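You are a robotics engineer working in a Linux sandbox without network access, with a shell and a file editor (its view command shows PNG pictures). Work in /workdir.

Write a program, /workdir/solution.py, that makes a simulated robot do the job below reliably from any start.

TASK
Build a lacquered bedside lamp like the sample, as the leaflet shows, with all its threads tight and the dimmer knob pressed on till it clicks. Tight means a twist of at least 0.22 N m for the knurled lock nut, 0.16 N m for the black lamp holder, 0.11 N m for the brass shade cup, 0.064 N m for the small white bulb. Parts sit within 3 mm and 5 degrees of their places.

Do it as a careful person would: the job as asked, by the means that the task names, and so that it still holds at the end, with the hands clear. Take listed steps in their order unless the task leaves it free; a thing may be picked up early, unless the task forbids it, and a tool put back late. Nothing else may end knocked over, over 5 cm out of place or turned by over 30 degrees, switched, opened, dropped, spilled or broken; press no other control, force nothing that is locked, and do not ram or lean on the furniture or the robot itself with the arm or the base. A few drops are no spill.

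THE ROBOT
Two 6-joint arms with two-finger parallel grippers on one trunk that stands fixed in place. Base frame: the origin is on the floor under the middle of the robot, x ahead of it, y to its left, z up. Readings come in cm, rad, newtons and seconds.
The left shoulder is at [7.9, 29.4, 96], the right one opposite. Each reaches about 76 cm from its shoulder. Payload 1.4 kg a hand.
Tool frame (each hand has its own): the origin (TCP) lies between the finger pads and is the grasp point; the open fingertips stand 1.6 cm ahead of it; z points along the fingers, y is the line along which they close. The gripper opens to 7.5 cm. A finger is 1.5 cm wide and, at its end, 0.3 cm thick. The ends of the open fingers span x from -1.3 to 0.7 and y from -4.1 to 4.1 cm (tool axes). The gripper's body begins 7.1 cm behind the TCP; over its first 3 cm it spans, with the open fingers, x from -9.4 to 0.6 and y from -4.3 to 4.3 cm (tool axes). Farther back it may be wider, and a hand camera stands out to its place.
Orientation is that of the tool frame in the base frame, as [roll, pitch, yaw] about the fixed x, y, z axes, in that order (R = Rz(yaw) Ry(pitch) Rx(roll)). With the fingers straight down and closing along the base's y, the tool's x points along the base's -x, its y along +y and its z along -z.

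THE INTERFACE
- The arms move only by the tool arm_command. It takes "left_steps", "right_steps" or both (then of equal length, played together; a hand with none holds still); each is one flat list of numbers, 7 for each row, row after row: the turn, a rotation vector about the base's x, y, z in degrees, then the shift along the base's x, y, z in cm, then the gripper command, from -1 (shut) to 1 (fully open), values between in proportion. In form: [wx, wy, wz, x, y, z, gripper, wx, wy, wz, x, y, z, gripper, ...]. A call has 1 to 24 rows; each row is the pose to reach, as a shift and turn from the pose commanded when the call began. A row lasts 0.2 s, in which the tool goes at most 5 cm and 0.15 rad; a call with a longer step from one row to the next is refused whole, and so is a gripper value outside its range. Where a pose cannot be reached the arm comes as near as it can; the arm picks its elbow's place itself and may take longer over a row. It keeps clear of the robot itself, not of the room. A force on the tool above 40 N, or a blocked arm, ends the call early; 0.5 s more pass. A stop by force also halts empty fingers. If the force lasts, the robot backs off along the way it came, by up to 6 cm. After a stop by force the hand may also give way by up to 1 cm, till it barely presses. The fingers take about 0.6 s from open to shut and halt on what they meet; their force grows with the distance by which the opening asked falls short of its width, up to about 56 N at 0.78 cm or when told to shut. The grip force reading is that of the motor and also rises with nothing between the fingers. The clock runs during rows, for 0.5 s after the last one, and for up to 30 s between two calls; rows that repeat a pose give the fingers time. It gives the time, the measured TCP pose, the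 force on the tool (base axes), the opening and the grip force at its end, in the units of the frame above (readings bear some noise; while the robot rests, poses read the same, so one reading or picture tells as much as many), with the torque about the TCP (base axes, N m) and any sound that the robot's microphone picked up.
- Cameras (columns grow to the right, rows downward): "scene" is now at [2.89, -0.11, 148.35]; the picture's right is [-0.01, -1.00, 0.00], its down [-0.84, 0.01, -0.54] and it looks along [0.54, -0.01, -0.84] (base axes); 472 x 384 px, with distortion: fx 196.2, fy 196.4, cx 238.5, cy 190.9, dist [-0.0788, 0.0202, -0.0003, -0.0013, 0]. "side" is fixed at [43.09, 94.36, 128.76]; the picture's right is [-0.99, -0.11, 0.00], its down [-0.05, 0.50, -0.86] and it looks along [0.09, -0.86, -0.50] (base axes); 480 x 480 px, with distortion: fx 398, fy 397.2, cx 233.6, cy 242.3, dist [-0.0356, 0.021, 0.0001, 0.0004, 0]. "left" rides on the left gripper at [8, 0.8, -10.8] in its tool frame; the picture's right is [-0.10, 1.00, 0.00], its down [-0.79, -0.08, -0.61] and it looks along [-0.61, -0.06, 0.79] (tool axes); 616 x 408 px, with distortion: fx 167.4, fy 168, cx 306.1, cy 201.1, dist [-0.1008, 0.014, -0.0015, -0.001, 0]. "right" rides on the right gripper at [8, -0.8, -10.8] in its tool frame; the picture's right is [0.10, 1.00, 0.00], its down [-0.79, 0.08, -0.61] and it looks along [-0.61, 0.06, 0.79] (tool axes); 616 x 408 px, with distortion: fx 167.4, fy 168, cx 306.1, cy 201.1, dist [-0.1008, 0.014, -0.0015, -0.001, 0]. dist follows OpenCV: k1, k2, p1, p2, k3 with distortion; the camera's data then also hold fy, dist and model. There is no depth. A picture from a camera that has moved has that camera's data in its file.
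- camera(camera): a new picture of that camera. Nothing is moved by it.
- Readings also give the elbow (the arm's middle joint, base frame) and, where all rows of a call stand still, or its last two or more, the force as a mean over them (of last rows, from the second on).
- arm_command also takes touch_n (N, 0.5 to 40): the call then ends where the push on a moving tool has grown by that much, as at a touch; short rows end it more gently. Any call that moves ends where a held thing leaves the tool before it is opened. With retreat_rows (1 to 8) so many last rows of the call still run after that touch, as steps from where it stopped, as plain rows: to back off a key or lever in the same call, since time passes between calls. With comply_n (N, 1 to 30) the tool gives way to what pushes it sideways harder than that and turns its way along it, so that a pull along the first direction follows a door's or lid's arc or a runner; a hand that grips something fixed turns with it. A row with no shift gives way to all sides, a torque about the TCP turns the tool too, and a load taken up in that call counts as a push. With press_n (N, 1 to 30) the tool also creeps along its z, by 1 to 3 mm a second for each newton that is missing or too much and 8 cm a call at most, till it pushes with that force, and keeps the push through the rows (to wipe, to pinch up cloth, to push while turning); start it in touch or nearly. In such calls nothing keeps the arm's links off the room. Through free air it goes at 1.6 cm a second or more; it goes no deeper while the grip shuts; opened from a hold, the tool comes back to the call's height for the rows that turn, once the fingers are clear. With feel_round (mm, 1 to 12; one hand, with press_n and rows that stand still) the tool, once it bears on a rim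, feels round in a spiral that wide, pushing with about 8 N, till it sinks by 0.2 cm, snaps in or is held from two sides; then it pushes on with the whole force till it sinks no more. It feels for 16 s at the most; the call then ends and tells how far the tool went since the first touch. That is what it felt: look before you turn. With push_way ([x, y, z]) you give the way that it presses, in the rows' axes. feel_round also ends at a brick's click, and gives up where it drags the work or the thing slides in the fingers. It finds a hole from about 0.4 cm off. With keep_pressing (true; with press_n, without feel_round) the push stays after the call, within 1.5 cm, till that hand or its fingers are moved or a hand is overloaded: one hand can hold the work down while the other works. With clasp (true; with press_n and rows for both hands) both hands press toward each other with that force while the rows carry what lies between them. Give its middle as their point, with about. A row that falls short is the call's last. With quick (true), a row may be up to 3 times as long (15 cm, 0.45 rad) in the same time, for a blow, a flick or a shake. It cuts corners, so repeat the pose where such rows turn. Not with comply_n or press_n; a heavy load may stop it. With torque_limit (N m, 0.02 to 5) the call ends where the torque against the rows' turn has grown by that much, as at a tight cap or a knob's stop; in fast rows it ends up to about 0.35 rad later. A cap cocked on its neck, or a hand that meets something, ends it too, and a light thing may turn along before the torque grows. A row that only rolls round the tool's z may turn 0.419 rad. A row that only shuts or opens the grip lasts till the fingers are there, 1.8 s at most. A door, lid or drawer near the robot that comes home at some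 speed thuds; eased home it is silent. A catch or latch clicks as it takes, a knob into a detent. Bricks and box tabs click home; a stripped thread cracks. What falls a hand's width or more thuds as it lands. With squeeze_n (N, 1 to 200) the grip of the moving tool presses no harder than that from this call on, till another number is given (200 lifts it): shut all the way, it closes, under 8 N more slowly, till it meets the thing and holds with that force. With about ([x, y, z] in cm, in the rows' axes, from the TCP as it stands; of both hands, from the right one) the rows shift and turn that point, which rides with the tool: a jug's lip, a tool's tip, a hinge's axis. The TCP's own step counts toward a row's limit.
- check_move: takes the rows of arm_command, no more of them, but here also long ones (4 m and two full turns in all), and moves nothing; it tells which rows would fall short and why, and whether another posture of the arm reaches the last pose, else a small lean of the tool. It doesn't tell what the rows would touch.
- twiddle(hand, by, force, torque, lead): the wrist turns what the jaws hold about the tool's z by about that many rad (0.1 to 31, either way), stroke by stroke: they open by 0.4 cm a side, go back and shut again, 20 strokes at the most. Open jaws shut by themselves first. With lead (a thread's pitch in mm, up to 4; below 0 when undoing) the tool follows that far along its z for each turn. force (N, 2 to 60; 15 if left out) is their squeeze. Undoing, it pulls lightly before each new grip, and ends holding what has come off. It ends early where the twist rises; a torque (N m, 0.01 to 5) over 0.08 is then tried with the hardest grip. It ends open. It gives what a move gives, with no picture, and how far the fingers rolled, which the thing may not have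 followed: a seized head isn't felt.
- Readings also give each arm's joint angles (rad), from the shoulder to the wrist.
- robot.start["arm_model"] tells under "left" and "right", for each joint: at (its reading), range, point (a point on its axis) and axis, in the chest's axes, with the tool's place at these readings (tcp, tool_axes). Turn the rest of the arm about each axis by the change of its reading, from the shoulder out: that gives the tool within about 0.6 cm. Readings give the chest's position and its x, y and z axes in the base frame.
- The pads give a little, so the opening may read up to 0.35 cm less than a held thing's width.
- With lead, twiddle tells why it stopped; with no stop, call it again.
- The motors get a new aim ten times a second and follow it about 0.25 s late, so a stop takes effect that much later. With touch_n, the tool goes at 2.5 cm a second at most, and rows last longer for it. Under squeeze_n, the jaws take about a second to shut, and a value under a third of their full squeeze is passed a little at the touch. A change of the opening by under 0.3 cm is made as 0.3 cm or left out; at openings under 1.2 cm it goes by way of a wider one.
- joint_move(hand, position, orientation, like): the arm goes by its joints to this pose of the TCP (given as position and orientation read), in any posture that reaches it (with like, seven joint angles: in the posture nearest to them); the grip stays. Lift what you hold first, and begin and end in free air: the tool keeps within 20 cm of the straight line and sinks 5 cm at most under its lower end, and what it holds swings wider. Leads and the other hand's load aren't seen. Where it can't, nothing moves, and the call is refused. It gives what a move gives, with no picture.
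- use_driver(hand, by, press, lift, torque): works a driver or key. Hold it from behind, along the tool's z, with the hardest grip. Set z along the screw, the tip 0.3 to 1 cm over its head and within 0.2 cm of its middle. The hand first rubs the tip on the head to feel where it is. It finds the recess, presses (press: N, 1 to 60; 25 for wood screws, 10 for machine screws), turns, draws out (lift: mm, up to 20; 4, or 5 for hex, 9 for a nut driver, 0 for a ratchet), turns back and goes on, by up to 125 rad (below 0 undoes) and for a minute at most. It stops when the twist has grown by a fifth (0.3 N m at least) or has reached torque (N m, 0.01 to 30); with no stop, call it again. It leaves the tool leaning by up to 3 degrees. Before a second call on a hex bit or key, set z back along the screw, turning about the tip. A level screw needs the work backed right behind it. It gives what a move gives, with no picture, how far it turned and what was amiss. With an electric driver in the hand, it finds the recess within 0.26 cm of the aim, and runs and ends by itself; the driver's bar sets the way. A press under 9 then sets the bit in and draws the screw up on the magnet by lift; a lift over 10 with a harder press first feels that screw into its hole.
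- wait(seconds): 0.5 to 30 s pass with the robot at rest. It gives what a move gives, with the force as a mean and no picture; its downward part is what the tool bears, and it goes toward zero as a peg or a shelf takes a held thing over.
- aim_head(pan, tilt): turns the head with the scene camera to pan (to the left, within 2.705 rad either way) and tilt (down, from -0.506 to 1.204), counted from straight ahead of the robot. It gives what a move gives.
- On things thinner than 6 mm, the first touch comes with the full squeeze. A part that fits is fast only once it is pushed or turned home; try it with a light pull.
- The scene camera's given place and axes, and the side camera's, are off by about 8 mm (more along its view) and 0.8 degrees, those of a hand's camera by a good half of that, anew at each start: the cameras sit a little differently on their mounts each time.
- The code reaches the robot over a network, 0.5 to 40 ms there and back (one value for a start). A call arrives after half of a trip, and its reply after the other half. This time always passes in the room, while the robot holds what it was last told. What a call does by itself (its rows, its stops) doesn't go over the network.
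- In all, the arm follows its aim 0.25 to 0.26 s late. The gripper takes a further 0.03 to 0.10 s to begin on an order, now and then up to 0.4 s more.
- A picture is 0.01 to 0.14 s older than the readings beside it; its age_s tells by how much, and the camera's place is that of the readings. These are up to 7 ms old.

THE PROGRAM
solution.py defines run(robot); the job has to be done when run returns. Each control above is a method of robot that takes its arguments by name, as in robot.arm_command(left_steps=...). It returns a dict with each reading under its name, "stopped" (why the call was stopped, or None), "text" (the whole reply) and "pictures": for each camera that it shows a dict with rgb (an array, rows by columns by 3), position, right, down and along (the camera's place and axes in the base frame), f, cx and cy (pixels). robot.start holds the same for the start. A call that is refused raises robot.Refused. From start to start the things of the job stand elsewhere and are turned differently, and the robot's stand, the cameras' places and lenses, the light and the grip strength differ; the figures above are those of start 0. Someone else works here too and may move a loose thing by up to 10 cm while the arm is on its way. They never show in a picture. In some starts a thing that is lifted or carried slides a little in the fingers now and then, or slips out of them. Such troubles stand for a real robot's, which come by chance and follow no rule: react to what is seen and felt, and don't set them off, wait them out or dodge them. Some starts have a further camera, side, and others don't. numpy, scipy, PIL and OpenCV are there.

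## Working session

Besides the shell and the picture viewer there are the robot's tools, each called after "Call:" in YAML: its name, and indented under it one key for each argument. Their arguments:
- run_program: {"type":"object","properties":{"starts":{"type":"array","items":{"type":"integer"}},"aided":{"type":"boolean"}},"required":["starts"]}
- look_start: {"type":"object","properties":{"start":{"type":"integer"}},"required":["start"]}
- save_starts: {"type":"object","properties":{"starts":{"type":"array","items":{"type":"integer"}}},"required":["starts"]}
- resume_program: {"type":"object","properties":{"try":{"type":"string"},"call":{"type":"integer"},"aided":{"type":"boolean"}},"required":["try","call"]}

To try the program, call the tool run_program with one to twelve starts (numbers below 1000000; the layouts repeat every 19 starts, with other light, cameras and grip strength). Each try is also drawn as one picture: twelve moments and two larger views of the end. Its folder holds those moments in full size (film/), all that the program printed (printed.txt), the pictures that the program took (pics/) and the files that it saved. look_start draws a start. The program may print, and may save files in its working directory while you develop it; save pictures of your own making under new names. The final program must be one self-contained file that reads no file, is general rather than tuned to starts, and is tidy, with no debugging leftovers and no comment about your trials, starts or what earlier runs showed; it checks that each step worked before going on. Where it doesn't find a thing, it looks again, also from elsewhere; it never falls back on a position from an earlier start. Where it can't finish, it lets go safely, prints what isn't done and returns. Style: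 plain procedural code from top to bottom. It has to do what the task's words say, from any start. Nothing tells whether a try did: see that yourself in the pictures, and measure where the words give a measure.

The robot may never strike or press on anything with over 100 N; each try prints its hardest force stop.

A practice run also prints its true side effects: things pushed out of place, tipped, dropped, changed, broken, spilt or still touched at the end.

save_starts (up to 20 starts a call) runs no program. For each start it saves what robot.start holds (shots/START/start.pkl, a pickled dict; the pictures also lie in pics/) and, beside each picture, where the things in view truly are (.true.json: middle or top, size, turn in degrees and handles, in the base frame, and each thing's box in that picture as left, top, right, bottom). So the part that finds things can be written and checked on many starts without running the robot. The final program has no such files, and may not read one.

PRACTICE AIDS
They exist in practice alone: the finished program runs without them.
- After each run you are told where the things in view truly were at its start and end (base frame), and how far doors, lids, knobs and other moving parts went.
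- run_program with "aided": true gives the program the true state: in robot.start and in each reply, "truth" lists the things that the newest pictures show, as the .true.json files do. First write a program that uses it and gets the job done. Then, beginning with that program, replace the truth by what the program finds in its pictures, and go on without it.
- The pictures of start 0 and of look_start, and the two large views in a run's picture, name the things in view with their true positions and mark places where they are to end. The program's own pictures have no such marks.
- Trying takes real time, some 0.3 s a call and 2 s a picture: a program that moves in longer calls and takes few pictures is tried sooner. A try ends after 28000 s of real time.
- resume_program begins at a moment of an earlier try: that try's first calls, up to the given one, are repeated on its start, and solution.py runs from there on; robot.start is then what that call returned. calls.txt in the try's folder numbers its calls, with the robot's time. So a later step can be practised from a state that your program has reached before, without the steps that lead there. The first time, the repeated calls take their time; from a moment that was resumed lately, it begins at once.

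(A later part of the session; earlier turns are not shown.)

```bash
cd /workdir && ls && wc -l src/*.py dev/*.py
```

```text
dev
pics
runs
shots
solution.py
src
start0
v
  100 src/10_motion.py
  192 src/20_belief.py
  429 src/30_vision.py
  283 src/40_moves.py
  245 src/50_job.py
  100 dev/ba.py
   76 dev/base.py
    9 dev/build.py
   54 dev/camlib.py
   23 dev/closeups.py
   10 dev/crop.py
   51 dev/dbg.py
   58 dev/errm.py
   16 dev/grip.py
   26 dev/kin.py
   10 dev/m1.py
   29 dev/m2.py
   18 dev/mont.py
   65 dev/off.py
   33 dev/pnp0.py
   12 dev/t_survey.py
 1839 total
```

```bash
cd /workdir && cat src/00* src/10_motion.py src/20_belief.py
```

```text
import cv2
import numpy as np
from scipy.optimize import linear_sum_assignment
from scipy.spatial.transform import Rotation

# ---------------------------------------------------------------- geometry

UP = np.array([0.0, 0.0, 1.0])


def turn(vector):
    return cv2.Rodrigues(np.asarray(vector, float))[0]


def turn_of(matrix):
    return Rotation.from_matrix(matrix).as_rotvec()


def frame(position=(0, 0, 0), rotation=np.eye(3)):
    result = np.eye(4)
    result[:3, :3], result[:3, 3] = rotation, position
    return result


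def turn_about(point, vector):
    rotation = turn(vector)
    return frame(point - rotation @ point, rotation)


def apply(pose, points):
    return np.asarray(points) @ pose[:3, :3].T + pose[:3, 3]


def hand_pose(position, tilt, heading):
    """Tool frame with level jaws whose fingers lean from straight down toward the heading."""
    rotation = Rotation.from_euler("ZY", [heading, -tilt], degrees=True).as_matrix()
    return frame(position, rotation @ np.diag([-1.0, 1.0, -1.0]))


# ---------------------------------------------------------------- arm model

HANDS = ("left", "right")
JOINTS = [0, 1, 3, 4, 5, 6]
FRICTION = np.array([0.006, 0.017, 0.016, 0.020, 0.012, 0.012])
GEAR_PLAY = 0.002
ARM = {}
STATE = {}
BELIEF = {}


def chain(hand, q, stand=np.eye(4)):
    """Tool frame, joint axes and points on them for the joint angles q."""
    arm = ARM[hand]
    pose = stand @ arm["chest"]
    axes, points = np.zeros((6, 3)), np.zeros((6, 3))
    for k in range(6):
        axes[k], points[k] = pose[:3, :3] @ arm["axis"][k], apply(pose, arm["point"][k])
        pose = pose @ turn_about(arm["point"][k], arm["axis"][k] * (q[k] - arm["at"][k]))
    return pose @ arm["tool"], axes, points


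def solve(hand, goal, q, stand=np.eye(4), offset=0.0, margin=0.0):
    """Joint angles near q that put the tool at the goal frame, or None."""
    low, high = ARM[hand]["range"].T
    for _ in range(25):
        tool, axes, points = chain(hand, q + offset, stand)
        error = np.r_[goal[:3, 3] - tool[:3, 3], 20 * turn_of(goal[:3, :3] @ tool[:3, :3].T)]
        if np.linalg.norm(error) < 0.002:
            return q
        jacobian = np.c_[np.cross(axes, tool[:3, 3] - points), 20 * axes].T
        step = np.linalg.solve(jacobian.T @ jacobian + 0.2 * np.eye(6), jacobian.T @ error)
        q = np.clip(q + step / max(1, np.abs(step).max() / 0.5), low + margin, high - margin)
    return None


def read(reply):
    """Takes over the readings of a reply."""
    STATE["reply"] = reply
    for hand, arm in ARM.items():
        rotation = Rotation.from_euler("xyz", reply[hand + "_orientation"]).as_matrix()
        coarse = np.array(reply[hand + "_joint angles"])[JOINTS]
        fine = solve(hand, frame(reply[hand + "_position"], rotation), coarse)
        motor = coarse if fine is None else fine
        arm["way"] = np.clip(arm["way"] + (motor - arm["motor"]) / GEAR_PLAY, -1, 1)
        arm["motor"], arm["width"] = motor, reply[hand + "_width"]


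def set_up_arms(robot):
    STATE["robot"] = robot
    start = robot.start
    for hand in HANDS:
        model = start["arm_model"][hand]
        at, axis = np.array(model["at"])[JOINTS], np.array(model["axis"])[JOINTS]
        ARM[hand] = dict(
            at=at, axis=axis / np.linalg.norm(axis, axis=1, keepdims=True),
            point=np.array(model["point"])[JOINTS], range=np.array(model["range"])[JOINTS],
            chest=frame(start["chest position"], np.array(start["chest axes"]).T),
            tool=frame(model["tcp"], Rotation.from_matrix(np.array(model["tool_axes"]).T).as_matrix()),
            motor=at, command=at, way=np.zeros(6), grip=1.0, wobble=None, friction=np.array([FRICTION, FRICTION]))
    read(start)


# ---------------------------------------------------------------- what is known of the robot and the things

def value(name):
    return BELIEF["mean"][BELIEF["names"] == name]


def drop_unknown(name):
    keep = BELIEF["names"] != name
    BELIEF.update(names=BELIEF["names"][keep], mean=BELIEF["mean"][keep], cov=BELIEF["cov"][np.ix_(keep, keep)])


def add_unknown(name, sigma, mean=0.0):
    """Adds six numbers that the pictures are to tell, or starts them afresh."""
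    drop_unknown(name)
    cov = np.pad(BELIEF["cov"], (0, 6))
    cov[-6:, -6:] = np.diag((np.asarray(sigma, float) + 1e-4) ** 2)
    BELIEF.update(names=np.r_[BELIEF["names"], [name] * 6], mean=np.r_[BELIEF["mean"], np.zeros(6) + mean], cov=cov)


def loosen(name, sigma):
    """Allows for a change of about sigma in an unknown since it was last seen."""
    chosen = BELIEF["names"] == name
    BELIEF["cov"][chosen, chosen] += np.square(sigma)


def reset_belief():
    STATE.update(postures=0, calibrated=False, busy=None, clutter=[])
    BELIEF.update(names=np.array([], str), mean=np.zeros(0), cov=np.zeros((0, 0)))
    add_unknown("scene mount", [0.8, 0.8, 1.2, 0.015, 0.015, 0.015])
    for hand in HANDS:
        add_unknown(hand + " offset", [0.02, 0.02, 0.02, 0.04, 0.04, 0.04])
        add_unknown(hand + " play", [0.001] * 6, [-0.002, -0.0005, 0, -0.001, -0.0015, -0.001])
        add_unknown(hand + " sag", [0, 0.001, 0.001, 0.004, 0.004, 0.004], [0, 0.001, 0.001, 0.004, 0.005, 0.005])
        add_unknown(hand + " stand", [0.8, 0.8, 1.0, 0.012, 0.012, 0.005])
        add_unknown(hand + " mount", [0.5, 0.5, 0.5, 0.01, 0.01, 0.01])


def nudged(pose, name):
    """The pose, shifted and turned about its own origin by the unknown of that name."""
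    six = value(name)
    return frame(pose[:3, 3] + six[:3], turn(six[3:]) @ pose[:3, :3])


def twists(name, point, axes=np.eye(3)):
    """How space moves for a small change of each unknown, if the named one shifts and turns it at the point."""
    result = np.zeros((6, len(BELIEF["mean"])))
    result[:, BELIEF["names"] == name] = np.block([[axes, np.cross(point, axes.T).T], [0 * axes, axes]])
    return result


def stand_of(hand):
    shoulder = frame(apply(ARM[hand]["chest"], ARM[hand]["point"][0]))
    return nudged(shoulder, hand + " stand") @ np.linalg.inv(shoulder)


def error_terms(hand, q, way):
    """The weights with which the unknowns of an arm add to its joint readings."""
    tool, axes, points = chain(hand, q)
    load = np.zeros(6)
    for mass, place, joints in ((1.4, points[1:3].mean(0), 2), (1.0, points[2:4].mean(0), 3),
                                (0.9, points[4], 4), (0.8, apply(tool, [0, 0, -9]), 6)):
        load[:joints] -= 0.098 * mass * (np.cross(place - points, UP) * axes).sum(1)[:joints]
    return {hand + " offset": np.ones(6), hand + " play": way, hand + " sag": load}


def joint_error(terms):
    return sum(value(name) * weight for name, weight in terms.items())


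def posture(hand):
    """All that tells where an arm is now. Each new posture has a small error of its own, its wobble."""
    arm = ARM[hand]
    if arm["wobble"] is None or np.abs(arm["motor"] - arm["wobble at"]).max() > 0.1:
        STATE["postures"] += 1
        arm["wobble"], arm["wobble at"] = f"wobble {STATE['postures']}", arm["motor"]
        add_unknown(arm["wobble"], [0.001, 0.0007, 0.0007, 0.0012, 0.0015, 0.0012])
    terms = {**error_terms(hand, arm["motor"], arm["way"]), arm["wobble"]: np.ones(6)}
    return dict(motor=arm["motor"], width=arm["width"], terms=terms)


def forget_wobbles():
    for name in set(BELIEF["names"]) - {arm["wobble"] for arm in ARM.values()}:
        if name.startswith("wobble"):
            drop_unknown(name)


def true_tool(hand, state):
    """The true tool frame in that posture, and how the unknowns move it."""
    tool, axes, points = chain(hand, state["motor"] + joint_error(state["terms"]), stand_of(hand))
    motion = twists(hand + " stand", points[0])
    for name, weight in state["terms"].items():
        motion[:, BELIEF["names"] == name] = np.c_[np.cross(points, axes), axes].T * weight
    return tool, motion


def tool_now(hand):
    return true_tool(hand, posture(hand))[0]


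def reach(hand, goal, seed, margin=0.04):
    """The motor angles near the seed that truly put the tool at the goal frame, or None."""
    for _ in range(2):
        if seed is not None:
            seed = solve(hand, goal, seed, stand_of(hand), joint_error(error_terms(hand, seed, 0)), margin)
    return seed


# ---------------------------------------------------------------- the parts

TABLE = 74.0
# Colour and outline of each kind of thing: convex pieces, each as (radius, height) pairs about the thing's axis.
KINDS = {
    "cone": ("red", [[(2.93, 0), (2.88, 0.7), (2.33, 1.24), (1.39, 1.79)]]),
    "disc": ("yellow", [[(2.39, 0), (2.41, 0.8)]]),
    "spacer": ("yellow", [[(1.29, 0), (1.28, 0.72)]]),
    "vase": ("black", [[(1.64, 0), (2.76, 0.67), (2.76, 1.77), (1.36, 3.16)]]),
    "neck": ("green", [[(1.85, 0), (1.86, 0.72), (1.57, 1.07), (0.99, 1.37)]]),
    "nut": ("yellow", [[(1.5, 0), (1.5, 0.8)]]),
    "holder": ("black", [[(1.55, 0), (1.6, 1.15)], [(1.2, 1.15), (1.16, 3.3)]]),
    "cup": ("yellow", [[(2.84, 0), (2.82, 1.32)]]),
    "bulb": ("white", [[(0.7, 1.5), (1.2, 2.5), (1.33, 3.4), (1.3, 4.4), (1.0, 5.2), (0.5, 5.6)], [(0.65, 0), (0.65, 1.5)]]),
    "shade": ("yellow", [[(2.51, 0), (2.56, 7.7)]]),
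    "knob": ("yellow", [[(1.03, 0), (0.98, 1.05)]]),
    "crown": ("black", [[(2.2, 0), (2.77, 0.3), (2.85, 1.42), (2.35, 1.71), (1.42, 2.08)]]),
    "base": ("red", [[(6.68, 0), (6.76, 1.67), (6.09, 2.28), (4.5, 2.51)], [(0.5, 2.6), (0.5, 19.5)]]),
    "sample": ("red", [[(6.68, 0), (6.76, 1.67), (6.09, 2.28), (4.5, 2.51)], [(2.9, 2.6), (2.9, 31.0)]]),
}
KINDS.update({colour + " bead": (colour, [[(1.29, 0), (1.82, 0.21), (2.06, 0.82), (2.04, 1.17), (1.81, 1.45), (1.01, 1.77)]])
              for colour in ("red", "green", "blue")})
STACK = ["cone", "disc", "green bead", "spacer", "vase", "spacer", "red bead", "disc", "blue bead", "neck"]
ALL_KINDS = STACK + ["nut", "holder", "cup", "bulb", "shade", "knob", "crown", "base", "sample"]
THINGS = []
CIRCLE = np.array([[np.cos(a), np.sin(a), 0] for a in np.linspace(0, 2 * np.pi, 48, endpoint=False)])
# One finger with the jaws shut, and the gripper's body, wrist and camera, as corners in the tool frame.
FINGER = np.array([[0.7, 0, 1.6], [0.7, 0.3, 1.6], [-0.5, 0, 1.6], [-0.5, 0.3, 1.6],
                   [0.7, 0, -5], [0.7, 2.4, -5], [-5.5, 0, -4], [-5.5, 2.4, -4]])


def clouds(kind):
    return [np.vstack([CIRCLE * radius + UP * height for radius, height in piece]) for piece in KINDS[kind][1]]


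def fingers(width):
    return [(FINGER + [0, width / 2, 0]) * [1, side, 1] for side in (1, -1)]


def lying_bulb(middle, heading):
    """The frame of the bulb as it lies on the table with the middle of its glass there and its cap toward the heading."""
    return frame([*middle[:2], TABLE + 1.3], turn(heading * UP) @ turn([0, -np.pi / 2, 0])) @ frame([0, 0, -3.6])


def put(thing, pose, sigma, on="table"):
    """Starts the estimate of a thing's pose afresh: on the table, on the lamp's base or in a hand, in the frame of that."""
    thing.update(anchor=pose, on=on)
    add_unknown(thing["name"], sigma)


def lose(thing):
    thing.update(anchor=None, on="table")
    drop_unknown(thing["name"])


def pose_of(thing):
    return nudged(thing["anchor"], thing["name"])


def first(kind):
    return next(thing for thing in THINGS if thing["kind"] == kind)


def placed_things():
    return [thing for thing in THINGS if thing["anchor"] is not None]


def radius_of(kind):
    return max(radius for piece in KINDS[kind][1] for radius, _ in piece)


def height_of(kind):
    return max(height for piece in KINDS[kind][1] for _, height in piece)


def room_pose(thing, tools=None):
    """A thing's frame in the room, now or with the tools as given, and how the unknowns move it."""
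    if thing["on"] in HANDS:
        carrier, motion = tools[thing["on"]] if tools else true_tool(thing["on"], posture(thing["on"]))
    else:
        carrier, motion = room_pose(first("base")) if thing["on"] == "base" else (np.eye(4), 0)
    pose = carrier @ pose_of(thing)
    return pose, motion + twists(thing["name"], pose[:3, 3], carrier[:3, :3])cat: 'src/00*': No such file or directory
```

```bash
cd /workdir && cat src/30_vision.py
```

```text
# ---------------------------------------------------------------- pictures

GRID = np.stack(np.meshgrid(np.arange(15, 85, 0.25), np.arange(-65, 70, 0.25), [TABLE], indexing="ij"), -1)[:, :, 0]
HUES = {"red": (335, 378), "yellow": (18, 70), "green": (95, 185), "blue": (195, 270)}


def camera_frame(data):
    return frame(data["position"], Rotation.from_matrix(np.array([data["right"], data["down"], data["along"]]).T).as_matrix())


def place_camera(picture):
    """Sets the picture's camera frame and tool frames from the present belief."""
    name = picture["camera"]
    picture["tools"] = {hand: true_tool(hand, picture[hand]) for hand in HANDS}
    carrier, motion = picture["tools"].get(name, (np.eye(4), 0))
    picture["pose"] = carrier @ nudged(picture["mount"], name + " mount")
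    picture["motion"] = motion + twists(name + " mount", picture["pose"][:3, 3], carrier[:3, :3])


def project(picture, points):
    """Pixel places of points; far outside the picture for those beside or behind the camera."""
    local = (points - picture["pose"][:3, 3]) @ picture["pose"][:3, :3]
    ahead = local[..., 2] > 0.25 * np.linalg.norm(local, axis=-1)
    x, y = (np.where(ahead, local[..., k] / np.maximum(local[..., 2], 1e-6), 4.0) for k in (0, 1))
    k1, k2, p1, p2, k3 = picture["dist"]
    r2 = x * x + y * y
    gain = 1 + r2 * (k1 + r2 * (k2 + r2 * k3))
    return np.stack([picture["f"] * (x * gain + 2 * p1 * x * y + p2 * (r2 + 2 * x * x)) + picture["cx"],
                     picture["fy"] * (y * gain + 2 * p2 * x * y + p1 * (r2 + 2 * y * y)) + picture["cy"]], -1)


def sample(image, pixels):
    pixels = np.atleast_3d(pixels.T).T.astype(np.float32) if pixels.ndim == 2 else pixels.astype(np.float32)
    return cv2.remap(image, pixels[..., 0], pixels[..., 1], cv2.INTER_LINEAR)


def free_view(picture):
    """Mask of the pixels that the robot itself does not cover."""
    mask = np.zeros(picture["rgb"].shape[:2], np.uint8)
    mask[3:-3, 3:-3] = 1
    for hand in HANDS:
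        state, own = picture[hand], hand == picture["camera"]
        tool = picture["tools"][hand][0]
        pieces = [apply(tool, piece) for piece in fingers(state["width"]) + BODY[:2 if own else 3]]
        if not own:
            pieces += links(chain(hand, state["motor"])[2])
        for k, piece in enumerate(pieces):
            pixels = project(picture, piece)
            pixels = pixels[np.abs(pixels).max(1) < 1500]
            if len(pixels):
                hull = cv2.convexHull(pixels.round().astype(np.int32))
                cv2.fillConvexPoly(mask, hull, 0)
                cv2.polylines(mask, [hull], True, 0, 2 + own if k < 4 and STATE["calibrated"] else 17)
    return mask


def box(low, high):
    return np.array([[x, y, z] for x in (low[0], high[0]) for y in (low[1], high[1]) for z in (low[2], high[2])], float)


BODY = [box((-9.4, -4.6, -10.1), (0.8, 4.6, -5.0)), box((-7.6, -3.2, -19), (-1.2, 3.2, -10)), box((7.6, -2, -13.3), (10.2, 2, -10.7))]


def links(points):
    """The upper arm, the forearm and the wrist as convex pieces."""
    joint = box((-3.6,) * 3, (3.6,) * 3)
    return [np.vstack([points[k] + joint, points[k + 1] + joint]) for k in range(1, 5)]


def develop(data, camera):
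    """Makes a picture ready for use, with its colours as shares of the table's colour."""
    picture = dict(data, camera=camera, mount=camera_frame(data), **{hand: posture(hand) for hand in HANDS})
    if camera in HANDS:
        picture["mount"] = np.linalg.inv(chain(camera, ARM[camera]["motor"])[0]) @ picture["mount"]
    place_camera(picture)
    picture["free"] = free_view(picture)
    colours = picture["rgb"].astype(np.float32)
    pixels = project(picture, GRID[70:200:4, 90:450:4])
    seen = sample(colours, pixels)[sample(picture["free"], pixels) > 0]
    if len(seen) > 100:
        ARM.get(camera, STATE)["white"] = np.median(seen[seen.min(1) >= np.percentile(seen.min(1), 30)], axis=0) + 1
    picture["colours"] = colours / ARM.get(camera, STATE)["white"]
    return picture


def colour_masks(colours):
    """Which of the colours, given as shares of the table's, are those of the parts and of the bare table."""
    hue, strength, light = cv2.split(cv2.cvtColor(colours, cv2.COLOR_RGB2HSV))
    coloured = (strength > 0.3) & (strength * light > 0.07)
    masks = {name: coloured & ((hue - low) % 360 < high - low) for name, (low, high) in HUES.items()}
    masks["black"] = (light < 0.45) & (strength * light < 0.12)
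    masks["table"] = (light > 0.6) & (strength < 0.16)
    return masks


def top_view(pictures, height):
    """The table as seen from above at that height over it: the pictures' median, past the robot and the known things."""
    grid, layers = GRID + height * UP, []
    for picture in pictures:
        free = picture["free"].copy()
        for _, pixels, _ in known_outlines(picture):
            cv2.fillConvexPoly(free, pixels.round().astype(np.int32), 0)
        pixels, sight = project(picture, grid), picture["pose"][:3, 3] - grid
        valid = (sample(free, pixels) > 0) & (sight[..., 2] > 0.42 * np.linalg.norm(sight, axis=-1))
        colours = sample(picture["colours"], pixels)
        bare = cv2.erode((colour_masks(colours)["table"] & valid).astype(np.float32), np.ones((5, 5)))[..., None]
        colours *= (cv2.blur(bare, (41, 41))[..., None] + 0.001) / (cv2.blur(colours * bare, (41, 41)) + 0.001)
        layers.append(np.where(valid[..., None], colours, np.inf))
    layers = np.sort(layers, axis=0)
    count = np.isfinite(layers).sum(0, keepdims=True)
    median = sum(np.take_along_axis(layers, np.maximum(count - k, 0) // 2, 0)[0] for k in (0, 1)) / 2
    return np.where(count[0] > 0, median, 1).astype(np.float32), count[0, ..., 0] > 0


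def find_spots(pictures, height=0.9):
    """Patches of one colour that stand free on the table: their colour, middle and radius."""
    colours, valid = top_view(pictures, height)
    masks = colour_masks(colours)
    masks["white"] = masks["table"] & (cv2.GaussianBlur(colours.min(2), (0, 0), 1.0) > 1.06)
    masks["any"] = ~masks["table"]
    spots = []
    for colour in ("red", "yellow", "green", "blue", "black", "white", "any"):
        mask = cv2.morphologyEx(masks[colour].astype(np.uint8), cv2.MORPH_CLOSE, np.ones((3, 3)))
        for contour in cv2.findContours(mask, cv2.RETR_LIST, cv2.CHAIN_APPROX_SIMPLE)[0]:
            hull = cv2.convexHull(contour)
            moments = cv2.moments(hull)
            radius = 0.25 * np.sqrt(moments["m00"] / np.pi)
            if not 0.6 < radius < 9 or cv2.arcLength(hull, True) * 0.25 > 9.5 * radius or cv2.contourArea(contour, True) > 0:
                continue
            middle = np.array([moments["m10"], moments["m01"]]) / moments["m00"]
            rays = hull[:, 0] - middle
            ring = middle + rays * (1 + 4 / np.linalg.norm(rays, axis=1, keepdims=True))
            if sample(masks["table"].astype(np.uint8), ring).mean() > 0.5:
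                spots.append(dict(colour=colour, radius=radius, whole=sample(valid.astype(np.uint8), ring).mean() > 0.85,
                                  point=GRID[0, 0] + [0.25 * middle[1], 0.25 * middle[0], height]))
    return spots


# ---------------------------------------------------------------- fitting the belief to the pictures

def improve(prior, jacobian, residual):
    """One Gauss-Newton step of the belief, from a prior given as mean and inverse covariance."""
    mean, information = prior
    BELIEF["cov"] = np.linalg.inv(information + jacobian.T @ jacobian)
    BELIEF["mean"] = BELIEF["mean"] + BELIEF["cov"] @ (information @ (mean - BELIEF["mean"]) - jacobian.T @ residual)


def align(pictures):
    """Brings the hand cameras' pictures into rough agreement with the first picture by their patches of colour."""
    prior = BELIEF["mean"].copy(), np.linalg.inv(BELIEF["cov"])
    spots = [[spot for spot in find_spots([picture]) if spot["whole"] and spot["colour"] not in ("white", "any")]
             for picture in pictures]
    sights = [np.array([np.linalg.solve(picture["pose"], np.r_[spot["point"], 1])[:3] for spot in found]).reshape(-1, 3)
              for picture, found in zip(pictures, spots)]
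    for scale in (4, 3, 2, 1.5, 1, 0.7, 0.5, 0.5):
        seen = []
        for picture, sight in zip(pictures, sights):
            place_camera(picture)
            rays = sight @ picture["pose"][:3, :3].T
            rays /= rays[:, 2:]
            points = picture["pose"][:3, 3] + rays * (TABLE + 0.9 - picture["pose"][2, 3])
            shifts = picture["motion"][:3] - np.cross(points[:, None], picture["motion"][3:].T).transpose(0, 2, 1)
            seen.append((points[:, :2], (shifts - rays[..., None] * shifts[:, 2:])[:, :2]))
        rows, residuals = [], []
        for found, (points, shifts) in zip(spots[1:], seen[1:]):
            for spot, point, shift in zip(found, points, shifts):
                alike = np.array([other["colour"] == spot["colour"] and 0.6 < spot["radius"] / other["radius"] < 1.7
                                  for other in spots[0]])
                gaps = np.linalg.norm(point - seen[0][0], axis=1) + 100 * ~alike
                k = gaps.argmin()
                weight = 2 / (1 + (gaps[k] / scale) ** 2)
                rows.append(weight * (shift - seen[0][1][k]))
                residuals.append(weight * (point - seen[0][0][k]))
        improve(prior, np.vstack(rows), np.concatenate(residuals))
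    for picture in pictures:
        place_camera(picture)


def outline(picture, cloud):
    """Points along the outline of a convex piece, with their pixel places and outward normals; None if out of view."""
    pixels = project(picture, cloud)
    if np.abs(pixels).max() > 1500:
        return None
    corners = cv2.convexHull(pixels.astype(np.float32), returnPoints=False)[:, 0]
    corners = np.r_[corners, corners[0]]
    sides = np.diff(pixels[corners], axis=0)
    run = np.r_[0, np.cumsum(np.linalg.norm(sides, axis=1))]
    stops = (np.arange(36) + 0.5) / 36 * run[-1]
    side = np.searchsorted(run, stops) - 1
    share = ((stops - run[side]) / np.diff(run)[side])[:, None]
    points = cloud[corners[side]] * (1 - share) + cloud[corners[side + 1]] * share
    normals = sides[side][:, ::-1] * [1, -1] / np.diff(run)[side, None]
    return points, project(picture, points), normals


def find_edges(picture, pixels, normals, reach):
    """How far along each normal the nearest strong edge lies, and its contrast."""
    steps = np.arange(-reach - 1.5, reach + 1.51, 0.25)
    places = (pixels[:, None] + normals[:, None] * steps[:, None]).astype(np.float32)
    colours = cv2.remap(picture["colours"], places[..., 0], places[..., 1], cv2.INTER_CUBIC)
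    contrast, outside, steps = np.linalg.norm(colours[:, 6:] - colours[:, :-6], axis=2), colours[:, 6:], steps[3:-3]
    greyness = np.clip(1.6 - 2.5 * np.ptp(outside, axis=2) / (outside.max(2) + 0.05), 0.15, 1)
    best = (contrast * greyness * np.exp(-0.5 * (steps / reach) ** 2))[:, 3:-3].argmax(1) + 3
    row = np.arange(len(pixels))
    for _ in range(3):
        best = np.clip(best - 1 + contrast[row[:, None], best[:, None] + [-1, 0, 1]].argmax(1), 2, len(steps) - 3)
    before, peak, after = (contrast[row, best + k] for k in (-2, 0, 2))
    return steps[best] + np.clip(0.25 * (before - after) / np.minimum(before - 2 * peak + after, -1e-6), -0.5, 0.5), peak


def covered(pixels, lines, margin):
    """Which pixel places lie inside any of the outlines, or within the margin of one."""
    inside = np.zeros(len(pixels), bool)
    for _, places, normals in lines:
        inside |= (pixels @ normals.T - (places * normals).sum(1)).max(1) < margin
    return inside


def measure(picture, line, usable, reach):
    """Compares an outline with the picture: the gaps in pixels, their contrast, and how a twist of the thing moves them."""
    points, pixels, normals = (part[usable] for part in line)
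    gaps, contrast = find_edges(picture, pixels, normals, reach)
    slopes = ((project(picture, points[:, None] + 0.01 * np.eye(3)) - pixels[:, None]) * normals[:, None]).sum(2) / 0.01
    return -gaps, contrast, np.c_[slopes, np.cross(points, slopes)]


def outlines(picture, kind, pose):
    return [outline(picture, apply(pose, cloud)) for cloud in clouds(kind)]


def compare(picture, kind, lines, others, reach):
    """Measures what can be seen of a thing's outline past the robot and the other things."""
    results = []
    for line in lines if kind in ("holder", "bulb") else lines[:1]:
        if line is not None:
            usable = sample(picture["free"], line[1])[0] > 0
            usable &= ~covered(line[1], others, 2.0) & ~covered(line[1], [o for o in lines if o and o is not line], 1.0)
            if usable.sum() > 5:
                results.append(measure(picture, line, usable, reach))
    return [np.concatenate(part) for part in zip(*results)]


def trust(gaps, contrast, reach):
    return np.clip(contrast / 0.2 - 0.2, 0, 1) / (1 + (gaps / (0.3 * reach)) ** 2)


def adjust(pictures, reaches=(3, 2, 1.5), prior=None):
    """Fits the belief to the outlines of the things in the pictures."""
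    prior = prior or (BELIEF["mean"].copy(), np.linalg.inv(BELIEF["cov"]))
    things = placed_things()
    for reach in reaches:
        rows, residuals = [np.zeros((0, len(prior[0])))], [np.zeros(0)]
        for picture in pictures:
            place_camera(picture)
            poses = [room_pose(thing, picture["tools"]) for thing in things]
            lines = [outlines(picture, thing["kind"], pose) for thing, (pose, _) in zip(things, poses)]
            picture["match"] = {}
            for thing, (_, motion), own in zip(things, poses, lines):
                others = [line for group in lines if group is not own for line in group if line]
                result = compare(picture, thing["kind"], own, others, reach)
                if not result or thing["kind"] == "bulb":
                    continue
                gaps, contrast, slopes = result
                weights = trust(gaps, contrast, reach)
                picture["match"][thing["name"]] = weights.mean(), len(gaps)
                picture.setdefault("gaps", {})[thing["name"]] = gaps, contrast  #D
                if weights.mean() > 0.3 * (reach < 2.5):
                    block = np.c_[slopes @ (motion - picture["motion"]), gaps]
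                    block -= 0.6 * weights @ block / (weights.sum() + 1)
                    block *= np.sqrt(weights)[:, None] / (0.3 if thing["kind"] == "base" else 0.7)
                    rows.append(block[:, :-1])
                    residuals.append(block[:, -1])
        improve(prior, np.vstack(rows), np.concatenate(residuals))
    for picture in pictures:
        place_camera(picture)


def colour_share(pictures, colour, points):
    """The share of these points that show the colour, wherever the pictures show them. Glare counts half."""
    shares = []
    for picture in pictures:
        pixels = project(picture, points)
        colours = sample(picture["colours"], pixels)
        masks = colour_masks(colours)
        share = np.maximum(masks.get(colour, masks["table"]), 0.5 * (colours.min(2) > 1))
        shares += list(share[sample(picture["free"], pixels) > 0])
    return np.mean(shares) if shares else 0.0


def try_kind(pictures, kind, point):
    """Fits a kind of thing to the pictures near a point; gives how well it fits, and its frame."""
    pose = frame([*point[:2], TABLE])
    for reach in (5, 3, 2, 1.5):
        results = [compare(picture, kind, outlines(picture, kind, pose), picture["known"], reach) for picture in pictures]
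        if not any(results):
            return 0.0, pose
        gaps, contrast, slopes = (np.concatenate(part) for part in zip(*filter(None, results)))
        weights, slopes = trust(gaps, contrast, reach), slopes[:, :2]
        if weights.mean() < 0.12:
            return 0.0, pose
        pose[:2, 3] -= np.linalg.solve(slopes.T @ (slopes * weights[:, None]) + np.eye(2), slopes.T @ (weights * gaps))
    cloud = clouds(kind)[0]
    inner = apply(pose, cloud.mean(0) + 0.75 * (cloud - cloud.mean(0))[::5])
    score = weights.sum() / (len(weights) + 15) * min(1, 0.2 + 1.5 * colour_share(pictures, KINDS[kind][0], inner))
    if kind in ("base", "sample"):
        shaded = colour_share(pictures, "yellow", apply(pose, np.linspace(21 * UP, 27 * UP, 10))) > 0.35
        score *= shaded == (kind == "sample")
    return score, pose


def find_bulb(pictures, near=None):
    """The frame of the lying bulb, or None. It is bluer than the table and its shadow, and its cap is darker than its glass."""
    colours, valid = top_view(pictures, 1.3)
    light = colours.mean(2).clip(0.5, 1.3)
    blue = ((colours[..., 2] - colours[..., :2].mean(2)) / light).clip(-0.02, 0.07)
    odd = (np.ptp(colours, axis=2) > 0.2).astype(np.float32) + 0.3 * ~valid
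    if near is not None:
        odd += np.linalg.norm(GRID[..., :2] - near[:2], axis=2) > 7
    offsets, best = np.moveaxis(np.mgrid[-20:21, -20:21] * 0.25, 0, -1), (0.0, None)
    for heading in np.radians(np.arange(0, 360, 4)):
        along, across = offsets @ [np.cos(heading), np.sin(heading)], offsets @ [-np.sin(heading), np.cos(heading)]
        size = np.hypot(along / 2.0, across / 1.25)
        glass, cap = np.clip(5 - 5 * size, 0, 1), np.clip(2.8 - 4 * np.maximum(abs(along - 2.85), abs(across)), 0, 1)
        ring = ((size > 1.15) & (size < 1.9) | (np.hypot(along - 2.85, across) < 1.8)) & (np.hypot(along - 2.7, across) > 1.1) & (size > 1.15)
        glass, cap, ring = (part / part.sum() for part in (glass, cap, ring))
        score = sum(np.tanh(cv2.filter2D(image, -1, kernel) / scale) for image, kernel, scale in (
            (blue, glass - ring, 0.06), (blue, cap - ring, 0.08), (light, glass - ring, 0.4), (light, glass - cap, 0.5)))
        score -= 2 * cv2.filter2D(odd, -1, glass + ring)
        cell = np.unravel_index(score.argmax(), score.shape)
        if score[cell] > best[0]:
            weights = np.exp(30 * (score - score[cell]))
            best = score[cell], lying_bulb((GRID * weights[..., None]).sum((0, 1)) / weights.sum(), heading)
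    STATE["bulb score"] = best[0]  #D
    return best[1] if best[0] > 0.9 else None


def known_outlines(picture):
    return [line for thing in placed_things() for line in outlines(picture, thing["kind"], room_pose(thing, picture["tools"])[0]) if line]


def search(pictures, wanted):
    """Looks in the pictures for the wanted upright things, and places those that it finds."""
    kinds, fits, sites = sorted({thing["kind"] for thing in wanted}), [], []
    spots = [spot for spot in find_spots(pictures)
             if all(np.linalg.norm(spot["point"][:2] - other[:2]) > 1 for other in STATE["clutter"])]
    for picture in pictures:
        picture["known"] = known_outlines(picture)
    for kind in kinds:
        for spot in find_spots(pictures, 3.9) if kind == "shade" else spots:
            views = [p for p in pictures if p["pose"][2, 3] - TABLE > 0.35 * np.linalg.norm(p["pose"][:3, 3] - spot["point"])]
            glaring = spot["colour"] == "white" and kind in ("disc", "spacer", "nut", "cup")
            if (spot["colour"] in (KINDS[kind][0], "any") or glaring) and 0.5 < spot["radius"] / radius_of(kind) < 2:
                fits.append((*try_kind(views, kind, spot["point"]), kind))
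    for score, pose, kind in sorted(fits, key=lambda fit: -fit[0]):
        gaps = [np.linalg.norm(site["place"] - pose[:3, 3]) for site in sites]
        near = [(gap, site) for gap, site in zip(gaps, sites) if gap < site["radius"] + 0.7 * radius_of(kind)]
        if not near:
            sites.append({"place": pose[:3, 3], "radius": radius_of(kind), kind: (score, pose)})
        elif near[0][0] < 1.5:
            near[0][1].setdefault(kind, (score, pose))
    STATE["sites"] = sites if len(wanted) > 10 else STATE.get("sites")  #D
    scores = np.array([[site.get(thing["kind"], [0])[0] for site in sites] for thing in wanted]).reshape(len(wanted), -1)
    for row, column in zip(*linear_sum_assignment(scores, maximize=True)):
        if scores[row, column] > 0.25:
            put(wanted[row], sites[column][wanted[row]["kind"]][1], [0.5, 0.5, 0, 0, 0, 0])


def missing_things():
    return [thing for thing in THINGS if thing["anchor"] is None and thing["kind"] != "bulb"]


def fit_of(pictures, thing):
    """How well a thing's outline fitted the pictures when the belief was last adjusted to them."""
    matches = np.array([picture["match"].get(thing["name"], (0, 0)) for picture in pictures])
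    return matches[:, 0] @ matches[:, 1] / (matches[:, 1].sum() + 5)


def shows_colour(pictures, thing):
    cloud = clouds(thing["kind"])[0]
    inner = apply(room_pose(thing)[0], cloud.mean(0) + 0.75 * (cloud - cloud.mean(0))[::5])
    return colour_share(pictures, KINDS[thing["kind"]][0], inner)


def first_sight(pictures):
    """Finds all things, and with them the errors of the arms and cameras."""
    THINGS[:] = [dict(name=f"{kind} {k}", kind=kind, anchor=None, on="table") for k, kind in enumerate(ALL_KINDS)]
    start = dict(BELIEF)
    align(pictures)
    for _ in range(2):
        for thing in THINGS:
            lose(thing)
        for _ in range(2):
            if missing_things():
                search(pictures, missing_things())
        size = len(start["mean"])
        mean, cov = BELIEF["mean"].copy(), BELIEF["cov"].copy()
        mean[:size], cov[:size, :size] = start["mean"], start["cov"]
        adjust(pictures, (4, 3, 2, 1.5), (mean, np.linalg.inv(cov)))
    place_bulb(pictures)
    spots = [spot for spot in find_spots(pictures) if spot["colour"] != "white"]
    STATE["clutter"] = [[*spot["point"][:2], spot["radius"], TABLE + 2.3, TABLE] for spot in spots]
    STATE["calibrated"] = True


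def place_bulb(pictures):
    bulb = first("bulb")
    if bulb["on"] == "table":
        lose(bulb)
        pose = find_bulb(pictures)
        if pose is not None:
            put(bulb, pose, [0] * 6)


def second_sight(pictures):
    """Finds out which things on the table are no longer where they were, and where they are now."""
    loose = [thing for thing in placed_things() if thing["on"] == "table" and thing["kind"] != "bulb"]
    for thing in loose:
        loosen(thing["name"], [0.1, 0.1, 0, 0, 0, 0])
    adjust(pictures)
    for thing in loose:
        if fit_of(pictures, thing) < 0.3:
            log("  gone", thing["name"], fit_of(pictures, thing))  #D
            lose(thing)
    if missing_things():
        search(pictures, missing_things())
        adjust(pictures)
    place_bulb(pictures)
```

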